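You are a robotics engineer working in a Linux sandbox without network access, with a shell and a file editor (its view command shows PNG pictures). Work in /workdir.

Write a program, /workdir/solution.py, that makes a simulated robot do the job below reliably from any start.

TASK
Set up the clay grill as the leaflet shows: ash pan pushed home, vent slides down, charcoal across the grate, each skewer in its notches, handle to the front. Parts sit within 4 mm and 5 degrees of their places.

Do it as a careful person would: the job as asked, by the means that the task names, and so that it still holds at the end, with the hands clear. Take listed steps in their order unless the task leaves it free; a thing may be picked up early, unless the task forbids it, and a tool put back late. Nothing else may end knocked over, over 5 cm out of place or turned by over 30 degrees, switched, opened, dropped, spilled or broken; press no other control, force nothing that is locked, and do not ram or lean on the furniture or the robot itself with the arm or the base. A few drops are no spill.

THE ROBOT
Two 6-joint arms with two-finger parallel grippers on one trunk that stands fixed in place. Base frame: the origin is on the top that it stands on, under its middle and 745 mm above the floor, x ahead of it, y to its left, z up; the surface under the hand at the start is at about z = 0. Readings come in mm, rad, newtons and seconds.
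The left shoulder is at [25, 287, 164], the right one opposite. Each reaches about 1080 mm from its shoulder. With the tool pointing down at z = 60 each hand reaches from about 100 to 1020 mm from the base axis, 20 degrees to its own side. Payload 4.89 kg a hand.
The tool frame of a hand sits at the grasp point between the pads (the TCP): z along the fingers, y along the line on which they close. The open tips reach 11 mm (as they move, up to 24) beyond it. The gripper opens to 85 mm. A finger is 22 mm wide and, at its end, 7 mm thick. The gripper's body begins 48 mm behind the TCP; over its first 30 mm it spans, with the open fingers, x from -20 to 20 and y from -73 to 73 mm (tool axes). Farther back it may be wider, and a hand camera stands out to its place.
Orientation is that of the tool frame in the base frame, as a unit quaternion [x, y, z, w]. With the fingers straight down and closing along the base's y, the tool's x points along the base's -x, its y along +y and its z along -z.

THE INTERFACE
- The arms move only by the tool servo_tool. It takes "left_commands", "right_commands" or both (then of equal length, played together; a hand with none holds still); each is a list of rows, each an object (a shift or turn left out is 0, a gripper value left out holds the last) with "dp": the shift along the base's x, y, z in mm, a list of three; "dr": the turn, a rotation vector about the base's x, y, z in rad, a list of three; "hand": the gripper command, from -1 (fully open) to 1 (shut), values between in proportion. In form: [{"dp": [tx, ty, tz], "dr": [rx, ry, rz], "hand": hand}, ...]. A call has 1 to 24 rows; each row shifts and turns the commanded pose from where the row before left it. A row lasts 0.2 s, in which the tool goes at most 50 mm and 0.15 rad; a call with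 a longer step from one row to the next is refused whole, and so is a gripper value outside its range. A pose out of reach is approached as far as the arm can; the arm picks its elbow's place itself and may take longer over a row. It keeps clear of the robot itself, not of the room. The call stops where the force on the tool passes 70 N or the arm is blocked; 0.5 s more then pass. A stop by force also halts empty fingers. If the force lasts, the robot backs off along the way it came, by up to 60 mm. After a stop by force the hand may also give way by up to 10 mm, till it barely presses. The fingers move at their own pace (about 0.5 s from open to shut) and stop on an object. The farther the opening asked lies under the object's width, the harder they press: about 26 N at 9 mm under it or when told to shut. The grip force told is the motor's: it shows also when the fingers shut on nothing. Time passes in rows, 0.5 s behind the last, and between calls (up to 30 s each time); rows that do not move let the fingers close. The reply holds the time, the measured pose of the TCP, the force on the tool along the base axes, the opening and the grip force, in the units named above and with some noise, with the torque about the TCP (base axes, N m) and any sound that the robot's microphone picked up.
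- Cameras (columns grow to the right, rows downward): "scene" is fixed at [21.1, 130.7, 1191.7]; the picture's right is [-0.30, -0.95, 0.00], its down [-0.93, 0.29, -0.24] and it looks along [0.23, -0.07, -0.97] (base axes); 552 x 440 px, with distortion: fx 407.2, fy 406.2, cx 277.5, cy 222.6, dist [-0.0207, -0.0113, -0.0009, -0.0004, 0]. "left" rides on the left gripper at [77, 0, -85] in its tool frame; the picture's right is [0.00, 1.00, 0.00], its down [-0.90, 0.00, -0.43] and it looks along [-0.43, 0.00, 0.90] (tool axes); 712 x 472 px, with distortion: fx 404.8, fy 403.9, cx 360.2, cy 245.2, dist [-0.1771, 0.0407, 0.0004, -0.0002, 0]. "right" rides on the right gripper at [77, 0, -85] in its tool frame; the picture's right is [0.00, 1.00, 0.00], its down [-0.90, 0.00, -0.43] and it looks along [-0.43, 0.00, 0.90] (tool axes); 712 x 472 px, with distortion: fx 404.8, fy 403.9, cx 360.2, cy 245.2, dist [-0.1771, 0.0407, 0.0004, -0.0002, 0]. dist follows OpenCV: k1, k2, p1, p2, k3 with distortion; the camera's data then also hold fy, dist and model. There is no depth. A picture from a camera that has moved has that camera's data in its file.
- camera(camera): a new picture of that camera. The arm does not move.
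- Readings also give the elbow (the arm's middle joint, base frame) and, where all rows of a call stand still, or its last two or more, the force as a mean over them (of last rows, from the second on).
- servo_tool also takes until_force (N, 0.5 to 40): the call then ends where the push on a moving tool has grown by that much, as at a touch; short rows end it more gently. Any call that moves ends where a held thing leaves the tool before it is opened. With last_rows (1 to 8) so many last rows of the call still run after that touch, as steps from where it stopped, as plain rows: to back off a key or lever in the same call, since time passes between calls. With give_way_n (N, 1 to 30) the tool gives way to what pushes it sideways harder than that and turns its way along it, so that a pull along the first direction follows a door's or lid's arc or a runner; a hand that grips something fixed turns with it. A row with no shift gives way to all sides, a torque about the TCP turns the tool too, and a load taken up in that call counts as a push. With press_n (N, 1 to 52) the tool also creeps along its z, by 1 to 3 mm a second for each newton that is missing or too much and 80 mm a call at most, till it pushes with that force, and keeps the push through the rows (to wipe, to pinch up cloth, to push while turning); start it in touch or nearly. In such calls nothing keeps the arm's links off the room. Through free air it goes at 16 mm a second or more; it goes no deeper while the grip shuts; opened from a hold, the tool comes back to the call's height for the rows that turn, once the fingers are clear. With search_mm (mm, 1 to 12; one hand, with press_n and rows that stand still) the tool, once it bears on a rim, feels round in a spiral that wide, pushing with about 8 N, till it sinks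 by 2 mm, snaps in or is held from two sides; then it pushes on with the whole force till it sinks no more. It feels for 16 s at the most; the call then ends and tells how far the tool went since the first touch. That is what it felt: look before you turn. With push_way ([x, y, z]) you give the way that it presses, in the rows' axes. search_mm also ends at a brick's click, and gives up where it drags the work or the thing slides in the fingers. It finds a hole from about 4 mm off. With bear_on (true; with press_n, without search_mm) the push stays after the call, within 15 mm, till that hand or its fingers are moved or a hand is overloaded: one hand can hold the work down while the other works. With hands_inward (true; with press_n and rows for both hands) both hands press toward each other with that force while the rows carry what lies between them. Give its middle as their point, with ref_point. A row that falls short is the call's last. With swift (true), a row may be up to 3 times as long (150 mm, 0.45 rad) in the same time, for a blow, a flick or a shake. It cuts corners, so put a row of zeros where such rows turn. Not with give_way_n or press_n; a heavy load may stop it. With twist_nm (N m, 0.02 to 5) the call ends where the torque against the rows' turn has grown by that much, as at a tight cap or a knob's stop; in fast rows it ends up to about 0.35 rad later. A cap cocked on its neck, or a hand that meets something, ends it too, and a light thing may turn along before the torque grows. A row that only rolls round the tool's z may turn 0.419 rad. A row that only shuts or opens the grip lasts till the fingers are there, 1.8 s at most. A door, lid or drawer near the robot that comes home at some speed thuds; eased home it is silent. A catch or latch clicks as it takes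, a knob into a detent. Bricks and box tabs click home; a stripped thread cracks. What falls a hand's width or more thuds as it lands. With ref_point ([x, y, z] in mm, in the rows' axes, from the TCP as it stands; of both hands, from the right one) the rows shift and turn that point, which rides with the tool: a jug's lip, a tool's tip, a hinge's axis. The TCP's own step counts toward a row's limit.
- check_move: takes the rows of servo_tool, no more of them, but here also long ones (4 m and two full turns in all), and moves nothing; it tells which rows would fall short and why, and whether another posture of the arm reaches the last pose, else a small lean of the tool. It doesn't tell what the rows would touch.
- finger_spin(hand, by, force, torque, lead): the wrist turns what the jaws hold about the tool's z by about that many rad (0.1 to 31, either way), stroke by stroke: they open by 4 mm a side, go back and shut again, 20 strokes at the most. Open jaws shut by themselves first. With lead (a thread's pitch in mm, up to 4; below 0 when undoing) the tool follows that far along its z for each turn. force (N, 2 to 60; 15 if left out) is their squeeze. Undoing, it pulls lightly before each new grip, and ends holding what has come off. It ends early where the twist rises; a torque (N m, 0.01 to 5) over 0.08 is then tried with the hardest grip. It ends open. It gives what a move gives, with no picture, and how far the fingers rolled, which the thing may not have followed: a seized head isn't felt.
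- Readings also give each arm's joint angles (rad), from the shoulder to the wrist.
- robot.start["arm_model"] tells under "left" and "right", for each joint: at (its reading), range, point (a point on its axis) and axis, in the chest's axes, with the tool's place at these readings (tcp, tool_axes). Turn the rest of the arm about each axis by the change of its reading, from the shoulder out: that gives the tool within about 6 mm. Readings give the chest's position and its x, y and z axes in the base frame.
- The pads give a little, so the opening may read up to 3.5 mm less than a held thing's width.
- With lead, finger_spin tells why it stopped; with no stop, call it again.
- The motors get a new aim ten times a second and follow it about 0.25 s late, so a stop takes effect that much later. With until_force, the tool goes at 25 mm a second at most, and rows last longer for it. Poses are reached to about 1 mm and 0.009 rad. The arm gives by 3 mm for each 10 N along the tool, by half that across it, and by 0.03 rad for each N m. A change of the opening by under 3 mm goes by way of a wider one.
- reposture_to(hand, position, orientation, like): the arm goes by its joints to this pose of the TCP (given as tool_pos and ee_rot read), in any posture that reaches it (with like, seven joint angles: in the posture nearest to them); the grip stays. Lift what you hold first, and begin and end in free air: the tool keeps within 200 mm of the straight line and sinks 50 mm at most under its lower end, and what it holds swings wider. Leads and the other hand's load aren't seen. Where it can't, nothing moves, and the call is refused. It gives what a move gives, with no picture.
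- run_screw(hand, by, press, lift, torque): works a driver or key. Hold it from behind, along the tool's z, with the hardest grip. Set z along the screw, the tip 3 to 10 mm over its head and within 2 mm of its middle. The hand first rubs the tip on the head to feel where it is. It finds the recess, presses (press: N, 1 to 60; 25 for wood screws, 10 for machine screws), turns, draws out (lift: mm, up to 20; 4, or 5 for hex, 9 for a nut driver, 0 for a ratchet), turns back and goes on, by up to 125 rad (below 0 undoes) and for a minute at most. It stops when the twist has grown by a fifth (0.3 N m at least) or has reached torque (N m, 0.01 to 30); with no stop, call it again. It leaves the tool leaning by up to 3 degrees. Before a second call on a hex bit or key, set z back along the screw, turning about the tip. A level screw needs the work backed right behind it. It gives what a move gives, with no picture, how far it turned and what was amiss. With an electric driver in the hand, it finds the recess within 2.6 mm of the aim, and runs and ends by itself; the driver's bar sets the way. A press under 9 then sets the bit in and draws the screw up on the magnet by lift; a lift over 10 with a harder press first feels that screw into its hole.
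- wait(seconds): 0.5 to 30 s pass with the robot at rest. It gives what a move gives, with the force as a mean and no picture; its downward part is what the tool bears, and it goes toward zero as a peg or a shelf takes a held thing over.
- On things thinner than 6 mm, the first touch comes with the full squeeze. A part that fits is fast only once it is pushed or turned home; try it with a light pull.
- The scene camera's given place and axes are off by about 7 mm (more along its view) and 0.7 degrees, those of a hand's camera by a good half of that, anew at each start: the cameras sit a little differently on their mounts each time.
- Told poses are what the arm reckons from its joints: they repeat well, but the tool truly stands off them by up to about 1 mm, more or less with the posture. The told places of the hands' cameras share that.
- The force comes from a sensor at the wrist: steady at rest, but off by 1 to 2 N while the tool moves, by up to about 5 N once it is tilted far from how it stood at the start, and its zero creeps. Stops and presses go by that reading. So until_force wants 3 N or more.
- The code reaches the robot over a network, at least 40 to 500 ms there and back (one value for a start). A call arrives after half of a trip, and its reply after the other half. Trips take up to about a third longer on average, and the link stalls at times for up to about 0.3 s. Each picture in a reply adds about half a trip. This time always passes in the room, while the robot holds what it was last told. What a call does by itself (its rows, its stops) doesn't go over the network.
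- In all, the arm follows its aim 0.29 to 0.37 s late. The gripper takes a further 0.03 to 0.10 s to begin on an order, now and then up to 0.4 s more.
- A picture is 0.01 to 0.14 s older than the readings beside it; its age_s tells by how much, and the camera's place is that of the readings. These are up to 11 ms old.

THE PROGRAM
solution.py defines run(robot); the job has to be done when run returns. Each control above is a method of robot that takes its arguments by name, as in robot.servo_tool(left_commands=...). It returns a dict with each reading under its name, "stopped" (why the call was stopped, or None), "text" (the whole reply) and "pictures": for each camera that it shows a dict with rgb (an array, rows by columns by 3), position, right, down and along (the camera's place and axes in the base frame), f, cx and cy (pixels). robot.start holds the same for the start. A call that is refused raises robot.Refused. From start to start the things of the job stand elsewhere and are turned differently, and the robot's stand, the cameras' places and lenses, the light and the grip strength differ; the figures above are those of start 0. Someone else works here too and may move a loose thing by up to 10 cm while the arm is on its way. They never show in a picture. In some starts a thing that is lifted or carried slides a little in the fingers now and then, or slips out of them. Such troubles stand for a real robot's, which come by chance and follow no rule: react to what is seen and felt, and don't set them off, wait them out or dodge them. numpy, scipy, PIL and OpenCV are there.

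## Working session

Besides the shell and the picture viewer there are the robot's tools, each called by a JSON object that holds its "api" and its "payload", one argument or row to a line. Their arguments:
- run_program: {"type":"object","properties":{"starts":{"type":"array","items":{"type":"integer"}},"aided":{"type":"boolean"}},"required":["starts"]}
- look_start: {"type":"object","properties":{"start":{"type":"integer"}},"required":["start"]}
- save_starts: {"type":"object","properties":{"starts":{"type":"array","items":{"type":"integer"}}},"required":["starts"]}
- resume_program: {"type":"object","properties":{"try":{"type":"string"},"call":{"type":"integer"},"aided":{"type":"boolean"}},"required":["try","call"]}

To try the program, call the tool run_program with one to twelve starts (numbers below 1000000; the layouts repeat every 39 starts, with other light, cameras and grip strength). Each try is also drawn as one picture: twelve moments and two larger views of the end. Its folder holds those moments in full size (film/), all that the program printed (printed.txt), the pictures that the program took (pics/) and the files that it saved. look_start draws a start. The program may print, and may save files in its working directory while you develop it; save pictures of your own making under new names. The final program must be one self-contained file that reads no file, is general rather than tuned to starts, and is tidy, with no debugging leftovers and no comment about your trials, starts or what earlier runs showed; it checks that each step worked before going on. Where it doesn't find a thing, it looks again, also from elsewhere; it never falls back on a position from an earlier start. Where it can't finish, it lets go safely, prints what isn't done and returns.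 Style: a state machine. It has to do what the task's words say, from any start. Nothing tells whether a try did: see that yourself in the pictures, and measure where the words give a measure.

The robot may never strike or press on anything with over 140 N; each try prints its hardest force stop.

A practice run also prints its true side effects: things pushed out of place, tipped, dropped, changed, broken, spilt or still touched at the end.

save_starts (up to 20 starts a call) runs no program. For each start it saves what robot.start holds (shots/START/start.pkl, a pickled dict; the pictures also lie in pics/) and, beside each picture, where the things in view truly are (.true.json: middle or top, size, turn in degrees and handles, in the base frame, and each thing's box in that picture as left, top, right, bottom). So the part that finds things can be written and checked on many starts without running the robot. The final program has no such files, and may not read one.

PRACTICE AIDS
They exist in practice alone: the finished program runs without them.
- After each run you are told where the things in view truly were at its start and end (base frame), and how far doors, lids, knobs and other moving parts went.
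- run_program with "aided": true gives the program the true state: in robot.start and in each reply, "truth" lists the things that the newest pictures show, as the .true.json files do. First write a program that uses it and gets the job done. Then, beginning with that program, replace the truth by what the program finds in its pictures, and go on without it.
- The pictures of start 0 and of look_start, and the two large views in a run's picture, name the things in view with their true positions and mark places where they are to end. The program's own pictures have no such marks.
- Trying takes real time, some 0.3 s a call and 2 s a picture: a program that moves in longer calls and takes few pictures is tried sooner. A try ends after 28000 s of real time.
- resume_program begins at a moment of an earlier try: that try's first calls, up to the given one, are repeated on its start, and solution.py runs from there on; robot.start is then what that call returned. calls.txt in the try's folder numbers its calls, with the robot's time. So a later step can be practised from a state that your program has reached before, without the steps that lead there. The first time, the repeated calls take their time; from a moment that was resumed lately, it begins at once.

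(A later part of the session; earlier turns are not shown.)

```bash
cd /workdir; cat dev/src/60_workshop.py; cat dev/misplace2.py; cat dev/debug.py; grep -n "FRAME" dev/src/20_shapes.py
```

```text
# ----------------------------------------------------------------------------------- the workshop

TABLE, MAST = box(1500, 1500, (-60, -3)), box(46, 46, (0, 175)) + box(18, 18, (0, 1200))
PARKS = [np.array([swing, -0.4, 1.6, 1.2, math.pi / 2, 0]) for swing in (-0.6, -1.1, -0.1, 0.3)]


class Workshop:
    """The table with what is known to stand on it, and the two hands, of which one works at a time."""

    def __init__(self, robot):
        self.robot = robot
        self.hands = [Hand(robot, name) for name in ("left", "right")]
        self.things, self.seated = [], {}
        self.grill, self.leaflet = None, None
        self.extent = np.zeros((0, 2))
        self.unknown = box((330, 1500), 1500, (0, 280)) + box((200, 330), 1500, (0, 70))

    def other(self, hand):
        return self.hands[hand is self.hands[0]]

    def all(self, *shapes):
        return [thing for thing in self.things if thing.shape in shapes]

    def loose(self, *shapes):
        """The things of some shapes, or of all, that are neither the grill nor seated in it."""
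        return [thing for thing in (self.all(*shapes) if shapes else self.things)
                if thing is not self.grill and thing not in self.seated.values()]

    def unseat(self, thing):
        self.seated = {name: other for name, other in self.seated.items() if other is not thing}

    def remove(self, thing):
        self.unseat(thing)
        self.things.remove(thing)

    def solid(self, *without):
        """The things that stand in the room, as far as they can hide others."""
        return union(thing.solid() for thing in self.things if thing.shape is not DISH and thing not in without)

    def bed(self, *without):
        """All on which a part may come to lie."""
        return self.solid(self.leaflet, *without) + union(dish.solid() for dish in self.all(DISH))

    def room(self, *without):
        """All that a hand must not meet."""
        return TABLE + MAST + self.unknown + self.solid(*without) + union(dish.solid() for dish in self.all(DISH))

    def fence(self):
        """Bars the table to the left and right of the known things, and the room's corner behind it."""
        points = np.vstack([self.extent] + [thing.balls()[:, :2] for thing in self.things])
        self.extent = np.array([points.min(0), points.max(0)])
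        right, left = self.extent[:, 1] + (-130, 100)
        back = self.leaflet.balls()[:, 0].max() - 30
        self.unknown = (box((330, 1500), (left, 1500), (0, 280)) + box((200, 330), (left, 1500), (0, 70))
                        + box((330, 1500), (-1500, right), (0, 100)) + box((200, 330), (-1500, right), (0, 70))
                        + box((back, 1500), (-1500, self.grill.pose[1, 3] - 420), (0, 1500)))

    def base(self, goal):
        """The frame in which a goal is given: the table's, the grill's, or that of the part which bears it."""
        if not goal.name:
            return np.eye(4)
        pose, yaw = self.seated.get(goal.on, self.grill).pose, yaw_of(self.grill.pose)
        return standing(*pose[:2, 3], yaw + wrapped(2 * (yaw_of(pose) - yaw)) / 2)

    def covered(self, goal):
        """Whether a goal lies under the rim frame, where less of it shows and the frame's play blurs its place."""
        return "rim frame" in self.seated and goal.place[2, 3] < 100

    def in_slot(self, thing):
        return thing.shape in (PAN, SLIDE) and self.grill.solid().gap(thing.balls()) < -2

    def follow_grill(self, views, spread, cover=Solid(), far=0):
        """Fits the grill anew by its rim or the frame on it, and with it all that is seated in it.

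        It is sought as far as given from its old place. Its height is fitted too, for the arms differ a little,
        but is not kept. Returns the support of the fit.
        """
        crown = self.seated.get("rim frame", self.grill)
        copy = Placed(crown.shape, crown.pose)
        ticks = range(-far, far + 1, 35)
        starts = [shift(x, y) @ crown.pose for x in ticks for y in ticks if far]
        near, wide = spread_of(spread, spread / 2, spread / 3.5), spread_of(10, 7, 0.7)
        fit = refit(views, copy, self.solid(crown) + cover, near, wide, starts)
        if fit.share > SURE:
            change = shift(z=crown.pose[2, 3] - copy.pose[2, 3]) @ copy.pose @ inverse(crown.pose)
            for thing in (self.grill, *self.seated.values()):
                thing.pose = change @ thing.pose
        return fit

    def ground(self, pose):
        """The height of what lies under a place: the dish's floor or the table."""
        point = np.array([[*pose[:2, 3], 2.0]])
        return 5.0 * any(dish.solid().distance(point)[0] < 0 for dish in self.all(DISH))

    def space(self, hand, other_joints=None):
        other = self.other(hand)
        other_balls = other.balls(other.joints if other_joints is None else other_joints)
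        load = hand.load.balls() if hand.load else None
        return Space(hand.arm, self.room(), other_balls, [min(hand.gap, FULL_GAP)], load)

    def travel(self, hand, pose):
        """Takes a hand to a pose past the other arm as it stands. Returns whether there was a way."""
        space = self.space(hand)
        legs = space.route(hand.aim, pose) if space.clearance(pose) >= 1 else None
        for leg in legs or ():
            hand.move(leg)
        return legs is not None

    def parks(self, hand, poses=()):
        """The joint angles at which a hand can wait while the other is at some poses, the best first."""
        for joints in PARKS:
            if Space(self.other(hand).arm, Solid(), hand.balls(joints), [FULL_GAP]).least(poses, 2) >= 2:
                yield joints

    def park(self, hand, joints):
        return hand.is_at(joints) or self.travel(hand, hand.arm.tool(joints))

    def retire(self, hand):
        return any(self.park(hand, joints) for joints in PARKS[:2])

    def reach(self, hand, pose, then=()):
        """Takes a hand to a pose, with the other arm clear of it and of the poses to follow.

        Returns whether there was a way.
        """
        other = self.other(hand)
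        for joints in sorted(self.parks(other, [pose, *then]), key=other.is_at, reverse=True):
            if self.space(hand, joints).clearance(pose) < 1:
                continue
            parked = self.park(other, joints) or self.retire(hand) and self.park(other, joints)
            if parked and self.travel(hand, pose):
                return True
        return False

    def look(self, hand):
        picture = self.robot.camera(camera=hand.name)["pictures"][hand.name]
        arms = union(each.arm.solid(each.joints) for each in self.hands) + MAST
        return View(picture, hand.pose[:3, 3], hand.mount, hand.gap, arms)

    def look_from(self, hand, poses):
        """A view from the first of some tool poses that a hand can reach, as a list of one or none."""
        for pose in poses:
            if self.space(hand, PARKS[1]).clearance(pose) > MARGIN and self.reach(hand, pose):
                return [self.look(hand)]
        return []

    def look_down(self, hand, x, y, height):
        """A view of the table from above a spot or, near the arm's column, from a little farther out."""
        spot = np.array([x, y, 0.0])
        out = unit(spot - hand.arm.base * (1, 1, 0))
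        return self.look_from(hand, [station(spot + height * Z + far * out, spot, heading)
                                     for heading in (0, 0.8, -0.8) for far in (0, 50, 100, 150)])

    def look_at(self, hand, target, offset):
        """A view of a target from an offset, with the hand turned as little as may be."""
        now = math.atan2(-hand.aim[1, 0], -hand.aim[0, 0])
        headings = sorted(np.arange(8) * math.pi / 4, key=lambda way: abs(wrapped(way - now)))
        return self.look_from(hand, [station(target + scale * np.asarray(offset), target, heading)
                                     for scale in (1, 1.3) for heading in headings])

    def look_near(self, target, offsets):
        """Such views by whichever hand can take them, the one that is nearer first."""
        views = []
        for offset in offsets:
            first, second = sorted(self.hands, key=lambda hand: math.dist(hand.pose[:3, 3], target))
            views += self.look_at(first, target, offset) or self.look_at(second, target, offset)
        return views

    def look_into(self, goal, ways):
        """Views of a goal's place, from the side that shows it best and turned from there by some angles."""
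        offsets = [(self.grill.pose @ turn(Z, way))[:3, :3] @ goal.seen_from for way in ways]
        return self.look_near((self.base(goal) @ goal.place)[:3, 3], offsets)


del GOALS[7:]
del GOALS[0:3]
_off={'left log':standing(-66,0,8*DEG)@shift(66),'right log':shift(-2,4.6),'middle log':standing(4,-2,-9*DEG)}
_entry=Job.entry
def _entry2(job):
    g=job.plan.goal;e=_entry(job)
    if g.name in _off and not job.rejected[g.name]:
        B=job.shop.base(g);return [B@_off[g.name]@inverse(B)@p for p in e]
    return e
Job.entry=_entry2


# ---- development hooks
import pickle, time as _time
np.set_printoptions(precision=1, suppress=True, linewidth=170)
import builtins
def print(*a):
    with open('log.txt','a') as f: builtins.print(*a,file=f)
    if str(a[0])[:4] in('Setb','Not ','The ','Ther','call','Move','DROP'): builtins.print(*[str(x)[:90] for x in a])
_N={'clay grill':GRILL,'ash pan':PAN,'fire grate':GRATE,'charcoal log':LOG,'rim frame':FRAME,'notched bar':BAR,'vent slide':SLIDE,'dumpling skewer':DUMPLING,'leek skewer':LEEK,'meatball skewer':MEATBALL,'square dish':DISH,'leaflet':LEAFLET}
_D=dict(job=None,state='',n=0,calls=0,t=0.0,truth=[])
def _true(shape,pose):
    c=moved(pose,np.array(shape.solid.edges()).reshape(-1,3));mid=(np.array(shape.solid.edges()).reshape(-1,3));mid=moved(pose,(mid.min(0)+mid.max(0))/2)
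    T=[t for t in _D['truth'] if _N.get(t['name']) is shape]
    if not T: return ''
    t=min(T,key=lambda t:np.linalg.norm(mid-t['centre']))
    dy=(yaw_of(pose)/DEG-t['yaw']+180/len(shape.turns))%(360/len(shape.turns))-180/len(shape.turns)
    return f"vs truth {mid-t['centre']} yaw {dy:.1f} tilt {math.degrees(math.acos(min(1,pose[2,2]))):.1f}/{t['tilt']}"
def _where(r,h):
    j=_D['job']
    try:
        T=shift(*r[h+'_tool_pos']);T[:3,:3]=Rotation.from_quat(r[h+'_ee_rot']).as_matrix()
        d,r2=difference(j.plan.goal.place,inverse(j.shop.base(j.plan.goal))@T@j.plan.hand.load.pose);return f'{d} {r2/DEG}'
    except Exception: return ''
_seen=[]
def _watch():
    j=_D['job'];first=not _seen
    for t in _D['truth']:
        if t['name'] in _N and not any(n==t['name'] and np.linalg.norm(np.subtract(c,t['centre']))<3.5 for n,c in _seen):
            _seen.append((t['name'],t['centre']))
            if sum(n==t['name'] for n,c in _seen)>{'charcoal log':3,'vent slide':2,'notched bar':2}.get(t['name'],1) and not(j.plan and j.plan.thing.shape is _N[t['name']] and _D['state'] in('align','verify')):
                print('   MOVED',_D['state'],t['name'],t['centre'],t['yaw'],'tilt',t['tilt'])
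class _Robot:
    def __init__(s,r): s.r=r;s.start=r.start;s.Refused=r.Refused
    def __getattr__(s,k):
        f=getattr(s.r,k)
        def g(**a):
            r=f(**a);_D['calls']+=1;_D['t']=r.get('time',_D['t'])
            if k=='camera': _D['truth']=r.get('truth') or [];_D['pic']=r['pictures'][a['camera']];_watch()
            elif r.get('stopped') or 'sound' in r['text'].lower():
                h='left' if 'left_commands' in a else 'right'
                print('      stop:',(r.get('stopped') or '').replace('the force on the tool changed by as much as was asked; the commanded pose now lies on the row\'s line, as far along as the tool got','touch'),np.array(r[h+'_wrist_force']),'at',_where(r,h),[l for l in r['text'].split('\n') if 'sound' in l.lower()])
            return r
        return g
_look=Workshop.look
def _look2(shop,hand):
    v=_look(shop,hand);_D['n']+=1;v.n=_D['n']
    pic=dict(_D['pic']);pic['rgb']=cv2.imencode('.png',pic['rgb'])[1]
    idx=lambda t:(t.shape.name,t.pose.copy(),t.held)
    pickle.dump(dict(pic=pic,hand=hand.name,tool=hand.pose,gap=hand.gap,mount=hand.mount.pose,arms=(v.arms.poses,v.arms.halves),truth=_D['truth'],state=_D['state'],
        joints={h.name:h.joints for h in shop.hands},seated={k:shop.things.index(t) for k,t in shop.seated.items()},lead=_D.get('lead'),things=[idx(t) for t in shop.things+[h.load for h in shop.hands if h.load]]),open(f'v{v.n:03}.pkl','wb'))
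    return v
Workshop.look=_look2
_depth=[0]
def _logged(f):
    def g(views,thing,solid,spread,*a):
        before=thing.pose.copy();_depth[0]+=1;s=f(views,thing,solid,spread,*a);_depth[0]-=1
        if not _depth[0] and _D['state'] not in('find_parts','sweep') and not _D.get('quiet') and thing.shape is not PADS:
            d,r=difference(before,thing.pose);P=views[-1].tool@thing.pose if thing.held else thing.pose
            print(f"    fit v{[v.n for v in views]} {thing.shape.name}{' held' if thing.held else ''} s={s.share:.2f} last={np.array(support(views[-1:],thing,solid)).round(2).tolist()} d={d} r={r/DEG}",_true(thing.shape,P))
        return s
    return g
locate=_logged(locate);refit=_logged(refit)
def _wrap(name):
    f=getattr(Job,name)
    def g(job):
        known=[id(t) for t in job.shop.things];_D['state']=name;t0=_time.process_time();r=f(job);p=job.plan
        if name=='choose' and r==job.approach:
            z=p.grip.tool[:3,2];print(f"[{_D['calls']} t={_D['t']:.0f}] PLAN {p.thing.shape.name} at {p.thing.pose[:3,3]} -> {p.goal.name or p.goal.place[:2,3]} {p.hand.name} lean {math.degrees(math.acos(-z[2])):.0f} x {p.grip.tool[:3,0]} open {p.grip.opening} cost {p.cost:.1f} cpu {_time.process_time()-t0:.1f}")
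        if name=='grip': print('    gap',p.hand.gap,p.hand.squeeze)
        if name=='seat' and r==job.release:
            B=job.shop.base(p.goal);d,r2=difference(p.goal.place,inverse(B)@p.hand.pose@p.hand.load.pose);print('    seated off',d,r2/DEG,'squeeze',p.hand.squeeze,'tries',job.tries)
        if name=='seat' and r!=job.release: print('    not seated, try',job.tries)
        if name=='verify' and p.goal.name:
            d,r2=difference(p.goal.place,inverse(job.shop.grill.pose)@p.thing.pose);print('    VERIFY',p.goal.name,d,r2/DEG)
        if name in('inspect','sweep','make_room','review','sight_grill','second_look'): print(f"[{_D['calls']} t={_D['t']:.0f}] {name} up to v{_D['n']}",[f'{t.shape.name} {_true(t.shape,t.pose)}' for t in job.shop.things if id(t) not in known],[s.name for s in job.missing()])
        if name in('find_parts','inspect'): print('   found',[(t.shape.name[:6],*t.pose[:2,3].round().astype(int).tolist(),round(yaw_of(t.pose)/DEG)) for t in job.shop.things if id(t) not in known],f'cpu {_time.process_time()-t0:.1f}')
        return r
    setattr(Job,name,g)
for _n in 'survey find_grill calibrate find_front find_parts inspect sweep make_room sight_grill free_hand choose approach grip drag carry align seat release verify recover let_go review second_look finish'.split():
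    if hasattr(Job,_n): _wrap(_n)
def _quiet(name):
    f=getattr(Job,name)
    def g(*a):
        _D['quiet']=1
        try: return f(*a)
        finally: _D['quiet']=0
    setattr(Job,name,g)
_quiet('hunt');_quiet('search')
_lose=Job.lose
def _lose2(job,t): _D['lead']=(t.shape.name,t.pose.copy());_lose(job,t)
Job.lose=_lose2
def run(robot):
    _D['job']=Job(_Robot(robot));_D['job'].run();print('calls',_D['calls'],'pics',_D['n'],'time',_D['t'],'cpu',_time.process_time())
187:GRATE, LOG, FRAME, BAR = make_grate(), make_log(), make_frame(), make_bar()
```

```bash
cd /workdir; cat dev/src/20_shapes.py; grep -n "def refit" -A32 dev/src/50_vision.py; grep -n "def locate" -A45 dev/src/50_vision.py; cat dev/fr.py
```

```text
# ----------------------------------------------------------------------------- the things' shapes

# Ranges of brightness, redness and greenness, as logarithms and against the table's wood.
TINTS = {
    "white": ((0.45, 9), (-0.8, -0.35), (-0.15, 0.1)),
    "paper": ((-0.2, 0.8), (-0.7, -0.3), (-0.15, 0.1)),
    "steel": ((-0.3, 0.8), (-0.8, -0.42), (-0.15, 0.1)),
    "iron": ((-0.7, -0.05), (-0.8, -0.33), (-0.15, 0.1)),
    "black": ((-9, -0.55), (-1.0, -0.22), (-0.2, 0.1)),
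    "blue": ((-0.8, 0.5), (-9, -0.85), (-0.2, 0.1)),
    "green": ((-0.3, 9), (-0.6, 0.0), (0.19, 9)),
    "brown": ((-0.7, 0.3), (0.19, 9), (-0.3, 0.0)),
    "red": ((-9, 9), (0.1, 9), (-9, -0.2)),
    "wood": ((-0.55, 0.4), (-0.15, 0.15), (-0.08, 0.08)),
}
TINT_BLUR = np.array([0.2, 0.15, 0.08])


def loop(points):
    return list(zip(points, points[1:] + points[:1]))


def tops(solid):
    """The edges round the top faces of a solid's boxes."""
    return [edge for i, edge in enumerate(solid.edges()) if i % 12 in (3, 4, 7, 10)]


def marks(edges, spacing, weight=1.0, radius=0.0, outline_only=False):
    """Rows of point, direction, length stood for, weight, signed radius and the outline flag."""
    rows = []
    for start, end in np.array(edges, float).reshape(-1, 2, 3):
        length = np.linalg.norm(end - start)
        count = max(1, round(length / spacing) - 1)
        rows += [[*(start + (end - start) * (i + 1) / (count + 1)), *unit(end - start),
                  length / (count + 1), weight, radius, outline_only] for i in range(count)]
    return np.array(rows).reshape(-1, 10)


def rod_marks(start, end, radius, spacing):
    return np.vstack([marks([(start, end)], spacing, radius=side * radius) for side in (-1, 1)])


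def ball_marks(centre, radius):
    return np.array([[*centre, math.sin(a), math.cos(a), 0, 3, 1, side * radius, False]
                     for a in np.linspace(-1, 1, 9) for side in (-1, 1)])


class Shape:
    """A kind of thing: its bulk, the edges that pictures show of it and its look from above.

    The look is a height, the size of a chart's cell and a list of patches: tint, weight, boxes.
    A thing with a height of its own has its origin on its axis, about which it can roll.
    """

    def __init__(self, name, solid, look, creases=(), outline=1.0, spacing=4.0, extra=(),
                 height=0.0, symmetry=1):
        self.name, self.solid, self.look, self.height = name, solid, look, height
        self.turns = [turn(Z, 2 * math.pi * i / symmetry) for i in range(symmetry)]
        self.rolls = [turn(Y, i * math.pi / 3) for i in range(6 if height else 1)]
        rows = [marks(creases, spacing), *extra]
        if outline:
            rows.append(marks(solid.edges(), spacing, outline, outline_only=True))
        self.marks = np.vstack(rows)
        self.core = solid.grown(-0.4)
        self.balls = np.pad(solid.skin(11.0), ((0, 0), (0, 1)))
        self.radius = np.linalg.norm(self.balls[:, :2], axis=1).max()

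    def skin(self):
        """Like the balls, but so dense that a skewer's stick can't pass between them."""
        return np.pad(self.solid.skin(4.0), ((0, 0), (0, 1)))

    def edges_seen(self, eye):
        """The rows of the marks that an eye sees, with round things brought to their outline."""
        rows = self.marks.copy()
        aside = unit(np.cross(rows[:, 3:6], rows[:, :3] - eye))
        rows[:, :3] += rows[:, 8:9] * aside
        keep = (rows[:, 8] != 0) | ~self.core.crossed(eye, rows[:, :3])
        unsure = keep & (rows[:, 9] > 0)
        left, right = (self.solid.crossed(eye, rows[unsure, :3] + side * aside[unsure], 9.0)
                       for side in (-0.3, 0.3))
        keep[unsure] = left != right
        return rows[keep]


def ring(outer_x, outer_y, inner_x, inner_y, z):
    return doubled(box(outer_x, (inner_y, outer_y), z) + box((inner_x, outer_x), inner_y, z))


def make_grill():
    walls = ring(125, 67.5, 107, 49.5, (12, 115))
    inside = box(107, 49.5, (12, 26)) + doubled(box((77, 107), 49.5, (26, 58)))
    rails = doubled(union(box((125, 133), y, (26.5, top)) for y, top in ((20, 30), ((20, 30), 70), ((-30, -20), 70))))
    rim = marks(tops(box(125, 67.5, (0, 115))), 4, outline_only=True)
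    look = 115, 4, [("white", 0.7, ring(125, 67.5, 107, 49.5, 1)), ("black", 0.3, box(100, 42, 1))]
    return Shape("grill", walls + inside + rails, look, tops(box(106.6, 49.3, (0, 114))), outline=0,
                 extra=[rim], symmetry=2)


def make_leaflet():
    foot, top, back = (0, -96.5, 0), (0, 96.5, 265), (0, 96.5, 0)
    solid = beam(foot, top, 210, 1) + beam(foot, back, 210, 1) + beam(top, back, 210, 1)
    corners, beside = (box(x, (-96.5, -60), 1) + box(-x, (-96.5, -60), 1)
                       for x in np.array([(170, 210), (220, 250)]))
    look = 12, 5, [("paper", 1.0, box(210, 96.5, 1)), ("paper", 0.2, box(210, (-96.5, -70), 1)),
                   ("paper", 0.3, corners), ("wood", 0.15, box(210, (-118, -104), 1)), ("wood", 0.15, beside)]
    sheet = loop([(-210, -96.5, 1.5), (210, -96.5, 1.5), (210, 94.5, 264), (-210, 94.5, 264)])
    borders = [((x, -96.5, 1.5), (x, 94.5, 264)) for x in (-199, 199)]
    return Shape("leaflet", solid, look, sheet + borders, outline=0, spacing=6)


def make_dish():
    solid = box(80, 90, (0, 5)) + ring(82.5, 92.5, 77, 87, (0, 11))
    sides = [edge for sign in (-1, 1) for edge in (((82.5 * sign, -78, 10), (82.5 * sign, 78, 10)),
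                                                  ((-68, 92.5 * sign, 10), (68, 92.5 * sign, 10)))]
    return Shape("dish", solid, (8, 4, [("blue", 1, box(80, 90, 1))]), sides, outline=0, symmetry=2)


def make_pan():
    tray, front = box(75, (-43, 72), (0, 16)), box(80, (-45.8, -42.8), (0, 30))
    tab = box(3.8, (-71.7, -45.8), (5, 27))
    walls = [box((72, 75), (-43, 72), (0, 16)), box((-75, -72), (-43, 72), (0, 16)),
             box(75, (69, 72), (0, 16)), box(75, (-43, 72), (0, 3))]
    rim = [edge for x, y in ((75, 72), (72, 69))
           for edge in loop([(-x, -43, 16), (-x, y, 16), (x, y, 16), (x, -43, 16)])[:3]]
    look = 16, 3, [("steel", 0.85, tray), ("black", 0.15, tab)]
    return Shape("ash pan", union(walls) + front + tab, look, rim + tops(front), outline=0.4, spacing=3)


def make_slide():
    plate, tab = box((-15, -12), 25, (0, 44)), box((-12, 15), 5, (0, 33))
    look = 36, 1.5, [("steel", 1, tab + box((-15.5, -11.5), 25, 1))]
    return Shape("vent slide", plate + tab, look, tops(plate + tab), outline=0.35, spacing=2)


def make_grate():
    plate, ribs = box(105, 48, (0, 6)), doubled(box((31, 35), 25, (6, 22)))
    slots = union(box((x - 2.6, x + 2.6), 33.5, (0, 6)) for x in (-88, -66, -44, -16, 0, 16, 44, 66, 88))
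    return Shape("grate", plate + ribs, (6, 3, [("iron", 1, plate)]), tops(slots), symmetry=2)


def make_log():
    solid = union(box(10.3, 42, 17.8).at(turn(Y, i * math.pi / 3)) for i in range(3))
    ends = [[(20.6 * math.cos(a), y, 20.6 * math.sin(a)) for a in np.arange(6) * math.pi / 3]
            for y in (-41.5, 41.5)]
    edges = marks([*loop(ends[0]), *loop(ends[1]), *zip(*ends)], 3, outline_only=True)
    look = 20, 3, [("black", 1, box(20, 42, 1))]
    return Shape("log", solid, look, outline=0, extra=[edges], height=17.8, symmetry=2)


def make_frame():
    plate = ring(129, 71.5, 107, 49.5, (12, 16))
    skirt = ring(129, 71.5, 126.5, 69, (0, 12))
    pockets = union(box((108, 127), (y - 9.6, y + 9.6), (16, 25)) for y in (-55, 55))
    look = 12, 3, [("black", 1, plate)]
    return Shape("rim frame", plate + skirt + doubled(pockets), look, symmetry=2)


def make_bar():
    ticks = -123, -72.7, -59.3, -6.7, 6.7, 59.3, 72.7, 123
    teeth = union(box(ticks[i:i + 2], 6, (9, 16)) for i in range(0, 8, 2))
    look = 16, 2, [("steel", 1, box(123, 6, 1))]
    return Shape("notched bar", box(123, 6, (0, 9)) + teeth, look, tops(teeth), outline=0.3,
                 spacing=2.5, symmetry=2)


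def make_skewer(name, tint, radius, beaded):
    food = box(radius, 39, radius)
    rows = [rod_marks((0, -105, 0), (0, -41, 0), 2, 3), rod_marks((0, 41, 0), (0, 64, 0), 2, 3),
            marks([((-2, -105, 0), (2, -105, 0))], 1)]
    if beaded:
        rows += [ball_marks((0, y, 0), radius) for y in (-26, 0, 26)]
        plan = union(box(*sizes, 1).at(shift(y=y)) for y in (-26, 0, 26) for sizes in ((12, 6), (7, 12)))
    else:
        rows += [marks([((-6, side * y, z), (6, side * y, z))], 2, radius=side * bend)
                 for side in (-1, 1) for y, z, bend in ((36.5, 8, 2.5), (13, 10, 0))]
        rows.append(rod_marks((0, -39, 0), (0, 39, 0), radius, 3))
        plan = food
    solid = food.grown([-1, 0, -1]) + box(2, (-105, 72), 2)
    return Shape(name + " skewer", solid, (radius + 4, 2, [(tint, 1, plan)]), outline=0, extra=rows,
                 height=radius)


GRILL, LEAFLET, DISH, PAN, SLIDE = make_grill(), make_leaflet(), make_dish(), make_pan(), make_slide()
GRATE, LOG, FRAME, BAR = make_grate(), make_log(), make_frame(), make_bar()
DUMPLING = make_skewer("dumpling", "white", 13, True)
LEEK = make_skewer("leek", "green", 11, False)
MEATBALL = make_skewer("meatball", "brown", 13, True)
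SKEWERS = DUMPLING, LEEK, MEATBALL
STEEL_LUMP = Shape("steel lump", box(13, 13, (0, 26)), (15, 3, [("steel", 1, box(13, 13, 1))]), symmetry=4)
SEAL = np.array([41, -67.5, 79])
327:def refit(views, thing, solid, near, far, starts):
328-    """Fits a thing near where it is believed to be, unless a wider fit from other starts is clearly better."""
329-    first = locate(views, thing, solid, near)
330-    if first.share > 0.92 or not starts:
331-        return first
332-    rival = Placed(thing.shape, thing.pose, thing.held)
333-    second = best_fit(views, rival, solid, far, starts)
334-    if second.share < first.share + 0.1 or second.balance() < first.balance() + 0.14 * max(first.seen, second.seen):
335-        return first
336-    thing.pose = rival.pose
337-    return second
338-
339-
340-def calibrate_by_pads(views):
341-    """Corrects the place of a camera on its hand by where it shows the open fingers."""
342-    pads, spread = Placed(PADS, np.eye(4), held=True), spread_of(2.5, 0, 4)
343-    best_fit(views[:2], pads, Solid(), spread, [shift(x, y) for x in range(-10, 11, 5) for y in range(-10, 11, 5)])
344-    best_fit(views, pads, Solid(), spread, [shift(*pads.pose[:2, 3], z) for z in range(-18, 19, 4)])
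345-    views[0].mount.correct(np.r_[-pads.pose[:3, 3], 0, 0, 0])
346-
347-
348-def calibrate_by_grill(views, grill):
349-    """Corrects a camera's mount and the grill's pose together, and returns the grill's support."""
350-    pads = Placed(PADS, np.eye(4), held=True)
351-    rough_fit(views, grill, Solid(), spread_of(4, 2))
352-    spreads = {grill: spread_of(5, 2, 0.3), views[0].mount: spread_of(3, 0.5, 3, 0.5)}
353-    for widths in ((7, 7, 5, 4), (2.5, 1.6, 1, 1)):
354-        fine_fit([(views, grill, Solid()), (views[-1:], pads, Solid())], spreads, widths)
355-    return min(support([view], grill, Solid()).share for view in views[-2:])
356-
357-
358-def likely_places(views, shape, area, solid, count, level=0.0, least=0.45):
359-    """Where in an area and on a level the pictures have the look of a shape, as pairs of score and pose."""
300:def locate(views, thing, solid, spread):
301-    """Fits one thing to the pictures and returns its support."""
302-    rough_fit(views, thing, solid, spread)
303-    fine_fit([(views, thing, solid)], {thing: spread})
304-    return support(views, thing, solid)
305-
306-
307-def make_pads():
308-    tip, inner = tip_reach(FULL_GAP), FULL_GAP / 2
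309-    lines = [((11, side * y, tip - 34), (11, side * y, tip - 5)) for side in (-1, 1) for y in (inner, inner + 7)]
310-    lines += [((-7, side * inner, tip), (7, side * inner, tip)) for side in (-1, 1)]
311-    lines += [((-11, side * inner, tip - 30), (-11, side * inner, tip - 5)) for side in (-1, 1)]
312-    return Shape("finger pads", finger_pads(FULL_GAP), None, lines, outline=0, spacing=1.5)
313-
314-
315-PADS = make_pads()
316-
317-
318-def best_fit(views, thing, solid, spread, starts):
319-    """Fits a thing from each of some poses, keeps the best fit and returns its support."""
320-    fits = []
321-    for thing.pose in starts:
322-        fits.append((locate(views, thing, solid, spread), thing.pose))
323-    best, thing.pose = max(fits, key=lambda fit: fit[0].balance())
324-    return best
325-
326-
327-def refit(views, thing, solid, near, far, starts):
328-    """Fits a thing near where it is believed to be, unless a wider fit from other starts is clearly better."""
329-    first = locate(views, thing, solid, near)
330-    if first.share > 0.92 or not starts:
331-        return first
332-    rival = Placed(thing.shape, thing.pose, thing.held)
333-    second = best_fit(views, rival, solid, far, starts)
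334-    if second.share < first.share + 0.1 or second.balance() < first.balance() + 0.14 * max(first.seen, second.seen):
335-        return first
336-    thing.pose = rival.pose
337-    return second
338-
339-
340-def calibrate_by_pads(views):
341-    """Corrects the place of a camera on its hand by where it shows the open fingers."""
342-    pads, spread = Placed(PADS, np.eye(4), held=True), spread_of(2.5, 0, 4)
343-    best_fit(views[:2], pads, Solid(), spread, [shift(x, y) for x in range(-10, 11, 5) for y in range(-10, 11, 5)])
344-    best_fit(views, pads, Solid(), spread, [shift(*pads.pose[:2, 3], z) for z in range(-18, 19, 4)])
345-    views[0].mount.correct(np.r_[-pads.pose[:3, 3], 0, 0, 0])
from rlib import *
v=rview('053_start132',52);t=[t for t in v.things if t.held][0];solid=union(o.solid() for o in v.things if not o.held and o.shape is not DISH)
P=t.pose.copy()
for dx in (-8,-6,-4,-3,-2,-1,0,1,2,4):
    t.pose=shift(dx)@P;s0=support([v],t,solid);s=locate([v],t,solid,HELD_FAST);print(dx,np.round(s0,2),np.round(s,2),difference(P,t.pose)[0])
t.pose=P;a=overlay(v,[t],1.3);t.pose=shift(-3.3,-0.4,-1.9)@P;montage([a,overlay(v,[t],1.3)],2)
```

```bash
cd /workdir; grep -h "rim frame held" runs/05[013]_*/log.txt | cut -c1-190; echo; grep -h "VERIFY rim frame" runs/04[6]_*/log.txt runs/05[013]_*/log.txt | tr '\n' ';' | sed 's/    VERIFY rim frame//g'
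```

```text
    fit v[55] rim frame held s=0.99 last=[0.99, 119.8] d=[ 0.8  0.4 -0.1] r=[-0.3  0.4 -0.2] vs truth [-0.   0.9  1.5] yaw 0.4 tilt 0.9/1
    fit v[52] rim frame held s=0.97 last=[0.97, 80.84] d=[-0.  -0.4  0.1] r=[0.4 0.8 0.1] vs truth [ 0.2 -0.1  1. ] yaw -0.0 tilt 1.0/0
    fit v[67] rim frame held s=0.96 last=[0.96, 105.84] d=[-0.  -0.4 -0.6] r=[0.6 0.5 0. ] vs truth [-0.2 -0.3  1.1] yaw 0.3 tilt 0.8/0
    fit v[57] rim frame held s=0.91 last=[0.91, 113.39] d=[-0.7  0.4 -0.4] r=[-0.3  0.2 -0.1] vs truth [-0.4 -0.   0.9] yaw -0.4 tilt 0.2/0
    fit v[52] rim frame held s=0.85 last=[0.85, 86.55] d=[-0.4  0.6 -0.6] r=[-0.6  0.2 -0.1] vs truth [-0.3  0.4  0.4] yaw -0.4 tilt 0.5/0
    fit v[57] rim frame held s=0.97 last=[0.97, 107.82] d=[-0.6 -0.4 -0.6] r=[0.4 0.5 0. ] vs truth [-0.3 -0.2  0.5] yaw 0.1 tilt 0.9/0
    fit v[73] rim frame held s=0.98 last=[0.98, 124.55] d=[-0.3 -0.3 -0.1] r=[ 0.3  0.2 -0.2] vs truth [0.2 0.3 0.6] yaw -0.3 tilt 0.4/0
    fit v[65] rim frame held s=0.99 last=[0.99, 126.97] d=[-0.3  0.3 -0.3] r=[-0.3  0.3 -0.1] vs truth [ 0.5 -0.5  0.9] yaw 0.1 tilt 0.5/0
    fit v[61] rim frame held s=0.99 last=[0.99, 107.98] d=[ 0.3  0.4 -0.4] r=[-0.3  0.4 -0.1] vs truth [-0.1  0.5 -0. ] yaw 0.0 tilt 0.7/1
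    fit v[64] rim frame held s=0.98 last=[0.98, 114.56] d=[0.  0.4 0.1] r=[-0.2  0.5  0. ] vs truth [-0.1 -0.5  0.5] yaw 0.1 tilt 0.2/0
    fit v[63] rim frame held s=0.91 last=[0.91, 119.77] d=[1.1 0.3 0.3] r=[ 0.   0.8 -0.2] vs truth [1.  0.8 1.2] yaw -0.3 tilt 0.5/0
    fit v[59] rim frame held s=0.98 last=[0.98, 112.19] d=[ 0.1  0.5 -0.7] r=[-0.5  0.2 -0.1] vs truth [-0.6 -0.3  1.7] yaw -0.2 tilt 0.7/1
    fit v[58] rim frame held s=0.97 last=[0.97, 100.42] d=[0.5 0.1 4.4] r=[-0.   4.1  0.2] vs truth [ 1.   0.4 -0. ] yaw -0.1 tilt 4.1/3
    fit v[58, 59] rim frame held s=0.86 last=[0.86, 99.41] d=[-0.  -0.  -0.1] r=[-0.  -0.2  0. ] vs truth [0.3 1.4 1. ] yaw 0.6 tilt 0.5/1
    fit v[87] rim frame held s=0.94 last=[0.94, 106.55] d=[-0.5 -0.4 -0.6] r=[0.5 0.2 0.1] vs truth [0.1 0.1 0.3] yaw 0.4 tilt 0.6/0
    fit v[57] rim frame held s=0.97 last=[0.97, 130.02] d=[ 0.3  0.4 -0.2] r=[-0.1  0.2 -0.1] vs truth [-0.1  0.3  0.8] yaw -0.5 tilt 0.6/1
    fit v[54] rim frame held s=0.98 last=[0.98, 133.14] d=[0.3 0.3 0.2] r=[-0.1  0.3  0.1] vs truth [-0.9  0.1  0.5] yaw -0.5 tilt 0.5/0
    fit v[54] rim frame held s=0.97 last=[0.97, 159.24] d=[-1.   0.1  0.2] r=[0.1 0.3 0. ] vs truth [-0.5 -0.2  0.7] yaw 0.3 tilt 0.7/0
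    fit v[60] rim frame held s=0.99 last=[0.99, 158.38] d=[-0.1 -0.  -0.5] r=[-0.2  0.8  0. ] vs truth [-0.4  0.4  0.5] yaw -0.5 tilt 0.7/0
    fit v[52] rim frame held s=0.94 last=[0.94, 123.97] d=[-0.  -0.3 -0.9] r=[ 0.4  0.3 -0. ] vs truth [ 0.4 -0.3  1. ] yaw -0.3 tilt 0.4/0
    fit v[62] rim frame held s=0.97 last=[0.97, 108.35] d=[ 0.1 -0.5 -0.1] r=[0.5 0.6 0.2] vs truth [-0.5 -0.2  0.3] yaw -0.0 tilt 0.9/0
    fit v[59] rim frame held s=0.99 last=[0.99, 118.93] d=[ 0.1  0.3 -0.5] r=[-0.3  0.3 -0. ] vs truth [-0.2  0.3  0.8] yaw -0.1 tilt 0.6/1
    fit v[60] rim frame held s=0.96 last=[0.96, 118.52] d=[ 0.1  0.4 -1.1] r=[-0.5  0.2 -0.1] vs truth [-0.6  0.7  0.8] yaw -0.2 tilt 0.8/0
    fit v[59] rim frame held s=0.99 last=[0.99, 135.02] d=[1.5 0.1 5.8] r=[ 0.4  3.5 -0.1] vs truth [-0.7 -0.5 -0. ] yaw 0.5 tilt 3.8/3
    fit v[59, 60] rim frame held s=0.99 last=[0.98, 126.4] d=[-0.1  0.   0. ] r=[-0.1 -0.   0. ] vs truth [-0.2 -0.3  0.8] yaw 0.1 tilt 0.2/0
    fit v[56] rim frame held s=0.97 last=[0.97, 103.15] d=[-1.6  0.6  0.2] r=[-1.   0.9 -0.1] vs truth [-0.   2.4  0.5] yaw 0.2 tilt 1.3/0
    fit v[55] rim frame held s=0.94 last=[0.94, 104.71] d=[ 0.3 -0.4 -0.4] r=[ 0.3  0.5 -0.1] vs truth [-0.4 -0.2  0.4] yaw 0.3 tilt 0.5/0
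    fit v[76] rim frame held s=0.86 last=[0.86, 192.92] d=[-2.3  0.3  5.9] r=[-1.6  3.7 -0.2] vs truth [-0.2 -2.   2.2] yaw 0.0 tilt 4.3/4
    fit v[76, 77] rim frame held s=0.97 last=[0.97, 188.58] d=[ 2.8  0.1 -0.2] r=[-0.3  0.2  0. ] vs truth [-0.2  0.5  2.3] yaw -0.0 tilt 0.3/1
    fit v[76, 77, 78] rim frame held s=0.96 last=[0.96, 188.53] d=[-0. -0. -0.] r=[ 0.  -0.1  0. ] vs truth [-0.3  0.6  2.1] yaw -0.0 tilt 0.3/1
    fit v[69] rim frame held s=0.91 last=[0.91, 130.5] d=[-0.5 -0.3  0. ] r=[0.  0.5 0.1] vs truth [-0.1  0.4 -0.5] yaw 0.3 tilt 0.7/0
    fit v[57] rim frame held s=0.95 last=[0.95, 105.42] d=[-0.2  0.5 -1.1] r=[-0.8  1.  -0. ] vs truth [ 0.5 -1.1  0.4] yaw -0.3 tilt 1.2/0
    fit v[52] rim frame held s=0.94 last=[0.94, 126.72] d=[-0.4 -0.4  0.7] r=[0.2 0.8 0. ] vs truth [-1.  -0.4 -0.1] yaw 0.2 tilt 1.1/0
    fit v[52] rim frame held s=0.85 last=[0.85, 87.66] d=[-3.3 -0.4 -1.9] r=[0.4 0.2 0.1] vs truth [0.  3.6 1.2] yaw -0.4 tilt 0.2/0
    fit v[52, 53] rim frame held s=0.84 last=[0.92, 104.6] d=[-2.5 -0.   0.5] r=[ 0.   0.6 -0. ] vs truth [0.6 5.8 0.2] yaw -0.4 tilt 0.6/0
    fit v[52, 53, 54] rim frame held s=0.80 last=[0.87, 104.91] d=[-1.6 -0.  -0.2] r=[ 0.1 -0.3 -0. ] vs truth [0.3 7.8 0.9] yaw -0.4 tilt 0.3/1
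    fit v[70] rim frame held s=0.87 last=[0.87, 167.82] d=[0.  0.2 0.1] r=[ 0.  -0.1  0. ] vs truth [-0.1  0.1 -0.1] yaw -0.3 tilt 0.4/0
    fit v[69] rim frame held s=0.98 last=[0.98, 125.88] d=[ 0.2 -0.1  5. ] r=[0.8 4.2 0.1] vs truth [-0.5 -0.4 -0.5] yaw -0.2 tilt 4.1/4
    fit v[69, 70] rim frame held s=0.98 last=[0.98, 125.73] d=[ 0. -0.  0.] r=[ 0.  0. -0.] vs truth [-0.2  0.3 -0.1] yaw -0.1 tilt 0.2/1
    fit v[53] rim frame held s=0.94 last=[0.94, 129.71] d=[ 0.2 -0.4 -1. ] r=[ 0.5  0.6 -0. ] vs truth [ 0.6 -0.4 -0.2] yaw -0.1 tilt 0.8/0
    fit v[55] rim frame held s=0.98 last=[0.98, 111.66] d=[-0.6 -0.5 -1.1] r=[0.5 0.4 0. ] vs truth [-0.1 -0.2  0.2] yaw -0.5 tilt 0.4/1
    fit v[69] rim frame held s=0.99 last=[0.99, 102.84] d=[-0.9  0.5  0.5] r=[-1.   1.  -0.1] vs truth [-0.7  0.7 -0.1] yaw 0.3 tilt 1.1/0

 [0.5 1.1 0.9] [ 0.   0.1 -0.1]; [-1.5  1.   0.9] [ 0.1 -0.1  0. ]; [0.6 0.5 1.4] [ 0.6 -0.   0.2]; [0.6 1.  1. ] [ 0.1  0.1 -0. ]; [-0.7 -0.2  1.8] [ 0.3  0.1 -0.1]; [-0.6 -0.1  1.5] [0.1 0.  0.1]; [-1.3  0.7  1.5] [ 0.5  0.1 -0. ]; [-1.7 -0.4  1.3] [ 0.3 -0.5  0.1]; [ 0.4 -0.6  1.2] [0.1 0.1 0.2]; [-0.9 -0.2  1.1] [0. 0. 0.]; [0.7 0.3 1.3] [ 0.4 -0.1 -0. ]; [0.8 0.8 1. ] [ 0.4 -0.   0.2]; [-0.4  1.2  0.7] [ 0.2 -0.1 -0.1]; [-0.4  0.4  1.2] [ 0.5 -0.1  0.1]; [0.4 0.4 1.1] [0.5 0.2 0.1]; [-1.2  1.1  0.5] [-0.   0.1 -0.1]; [1.1 1.  0.7] [ 0.2 -0.  -0.1]; [-0.9 -0.3  2.2] [ 0.2 -0.1  0. ]; [-0.7  1.1  1.3] [ 0.1 -0.3  0.1]; [-0.4  1.   0.4] [-0.2  0.2 -0. ]; [ 0.2 -0.2  1.1] [-0.3  0.1  0.1]; [-0.5  1.1  0.6] [-0.1  0.  -0.1]; [ 0.1 -0.2  1.2] [-0.1  0.   0. ]; [-0.6  0.7  0.9] [ 0.   0.  -0.1]; [0.7 1.  1. ] [ 0.1 -0.1 -0. ]; [ 0.5 -0.7  0.8] [-0.1 -0.   0.2]; [ 0.4 -0.8 -0.6] [ 0.4 -0.1 -0. ]; [-0.   1.2  0.6] [-0.1  0.1 -0.2]; [0.7 1.  1.2] [ 0.1 -0.2  0. ];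 [-0.7  0.8  0.5] [-0.2 -0.2 -0.1]; [ 0.6 -0.5  1.1] [-0.2  0.  -0.2]; [-1.  -0.5  0.7] [ 0.2  0.2 -0.1]; [-0.3  0.2  1.7] [ 0.2 -0.   0.1]; [0.9 0.1 0.2] [0.  0.1 0.1]; [-0.8  0.6  0.6] [-0.1  0.2  0.1]; [0.6 0.5 1.3] [-0.   0.1 -0.2]; [0.7 1.1 0.4] [ 0.1 -0.  -0.1]; [0.3 0.7 0.6] [0.3 0.  0. ]; [-0.7  0.9  0.4] [-0.1 -0.1  0.1]; [1.  1.1 0.2] [-0.2 -0.1 -0. ]; [0.3 0.9 0. ] [ 0.2  0.2 -0.1]; [-0.3  1.2  0.3] [ 0.   0.1 -0. ]; [-0.1  0.1  1.1] [ 0.3 -0.2 -0.1]; [-0.4 -0.3 -0.8] [-0.1 -0.1 -0. ]; [ 0.6 -1.   0.4] [-0.1  0.1  0.1]; [0.7 0.7 1.1] [ 0.2  0.  -0. ];
```

```bash
cd /workdir; grep -n "PLAN rim frame" -A32 runs/053_start132/log.txt | cut -c1-200; grep -n "def spread_of" -A8 dev/src/50_vision.py
```

```text
81:[201 t=379] PLAN rim frame at [401.3 423.1   0. ] -> rim frame left lean 0 x [-1.  0. -0.] open 44 cost 5.2 cpu 0.2
82-    fit v[50] rim frame s=0.99 last=[0.99, 427.57] d=[0.4 0.3 0.1] r=[0. 0. 0.] vs truth [-0.3  0.4 -0.4] yaw -0.2 tilt 0.0/0
83-    fit v[50, 51] rim frame s=0.98 last=[0.96, 138.06] d=[0.1 0.1 0.1] r=[0. 0. 0.] vs truth [-0.2  0.4 -0.4] yaw -0.2 tilt 0.0/0
84-    gap 21.6 42.1
85-    fit v[52] rim frame held s=0.85 last=[0.85, 87.66] d=[-3.3 -0.4 -1.9] r=[0.4 0.2 0.1] vs truth [0.  3.6 1.2] yaw -0.4 tilt 0.2/0
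86-    fit v[52] grill s=0.80 last=[0.8, 62.49] d=[-0.5 -0.2  0.2] r=[0.  0.  0.1] vs truth [-0.9  0.3  5.1] yaw 0.5 tilt 0.0/0
87-    fit v[52, 53] rim frame held s=0.84 last=[0.92, 104.6] d=[-2.5 -0.   0.5] r=[ 0.   0.6 -0. ] vs truth [0.6 5.8 0.2] yaw -0.4 tilt 0.6/0
88-    fit v[53] grill s=0.84 last=[0.84, 60.48] d=[0.  0.1 0.4] r=[ 0.  0. -0.] vs truth [-0.9  0.4  5.3] yaw 0.5 tilt 0.0/0
89-    fit v[52, 53, 54] rim frame held s=0.80 last=[0.87, 104.91] d=[-1.6 -0.  -0.2] r=[ 0.1 -0.3 -0. ] vs truth [0.3 7.8 0.9] yaw -0.4 tilt 0.3/1
90-    fit v[54] grill s=0.84 last=[0.84, 60.54] d=[ 0.  -0.2  0.2] r=[0. 0. 0.] vs truth [-0.9  0.2  5.1] yaw 0.5 tilt 0.0/0
91-      stop: stopped in row 8 (left hand): touch [ 0.2 -0.1 -1.9] at [ 0.   0.3 10.1] [0.1 0.5 0.1] []
92-    seated off [ 0.   0.3 10.1] [0.1 0.5 0.1] squeeze 41.4 tries 0
93-    fit v[55, 56] grill s=1.00 last=[0.99, 94.39] d=[ 1.2 -0.  -0.5] r=[ 0.   0.  -0.1] vs truth [0.3 0.2 4.3] yaw 0.5 tilt 0.0/0
94-    fit v[55, 56] rim frame s=0.97 last=[0.96, 290.93] d=[-0.7 -7.6  6.3] r=[2.7 0.5 0.3] vs truth [0.7 0.  0.8] yaw -0.3 tilt 2.7/3
95-    fit v[55, 56, 57, 58] grill s=0.99 last=[0.96, 73.02] d=[-0.4 -0.  -0.8] r=[0. 0. 0.] vs truth [-0.1  0.2  4. ] yaw 0.5 tilt 0.0/0
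96-    fit v[55, 56, 57, 58] rim frame s=0.96 last=[0.95, 290.84] d=[-0.3 -7.6  6. ] r=[2.8 0.2 0.2] vs truth [ 0.7 -0.   0.5] yaw -0.3 tilt 2.8/3
97-Setback: the rim frame lies 10 mm and 3 degrees off its place
98-    fit v[59] grill s=0.98 last=[0.98, 118.78] d=[ 0.  -1.  -2.5] r=[ 0.  0. -0.] vs truth [-0.1 -0.8  2.4] yaw 0.5 tilt 0.0/0
99-[237 t=433] sight_grill up to v59 [] []
100-[237 t=433] PLAN notched bar at [ 610.1 -101.8    0. ] -> back bar right lean 0 x [-1.  0. -0.] open 30 cost 6.6 cpu 2.3
101-    fit v[60] notched bar s=0.83 last=[0.83, 291.04] d=[-0.3 -0.5  0.9] r=[0.  0.  0.1] vs truth [-0.1 -0.2  0.9] yaw 0.4 tilt 0.0/0
102-    fit v[60, 61] notched bar s=0.86 last=[0.95, 231.67] d=[ 0.1 -0.1  0.5] r=[0. 0. 0.] vs truth [-0.1 -0.4  1.4] yaw 0.4 tilt 0.0/0
103-    gap 12.0 41.7
104-    fit v[62] notched bar held s=0.85 last=[0.85, 110.16] d=[0.3 0.1 0. ] r=[-0.1  0.2  0.2] vs truth [-0.7 -1.2  1.4] yaw 0.4 tilt 0.2/0
105-    fit v[62] rim frame s=0.99 last=[0.99, 114.62] d=[-1.2 -0.1  0.2] r=[0. 0. 0.] vs truth [-0.6 -0.2  0.7] yaw -0.3 tilt 2.8/3
106-      stop: stopped in row 7 (right hand): touch [0.9 0.5 1.8] at [0.3 0.1 5.7] [-0.1 -0.5  0.1] []
107-    not seated, try 1
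108-    fit v[63] notched bar held s=0.70 last=[0.7, 109.14] d=[-0.3 -0.1  0. ] r=[ 0.1 -0.9  0.1] vs truth [-0.9 -0.3 -0.7] yaw -0.3 tilt 1.5/4
109-    fit v[63] rim frame s=0.99 last=[0.99, 134.75] d=[-0.   1.1 -0.1] r=[0.  0.  0.2] vs truth [-0.6 -0.   0.5] yaw -0.1 tilt 2.8/3
110-      stop: stopped in row 6 (right hand): touch [ 0.7  0.6 -0.7] at [-0.  -0.2  6.9] [ 0.  -0.  -0.2] []
111-    not seated, try 2
112-    fit v[64] notched bar held s=0.69 last=[0.69, 111.14] d=[-0.1  0.  -0.3] r=[-0.  -0.8 -0. ] vs truth [-0.1 -0.5 -0.9] yaw 0.3 tilt 1.0/3
113-    fit v[64] rim frame s=0.99 last=[0.99, 124.68] d=[ 0.1  0.8 -0.2] r=[-0. -0.  0.] vs truth [-0.5 -0.3  0.4] yaw -0.1 tilt 2.8/3
296:def spread_of(sideways, spin, rise=0.0, tilt=0.0):
297-    return np.array([sideways, sideways, rise, tilt * DEG, tilt * DEG, spin * DEG])
298-
299-
300-def locate(views, thing, solid, spread):
301-    """Fits one thing to the pictures and returns its support."""
302-    rough_fit(views, thing, solid, spread)
303-    fine_fit([(views, thing, solid)], {thing: spread})
304-    return support(views, thing, solid)
```

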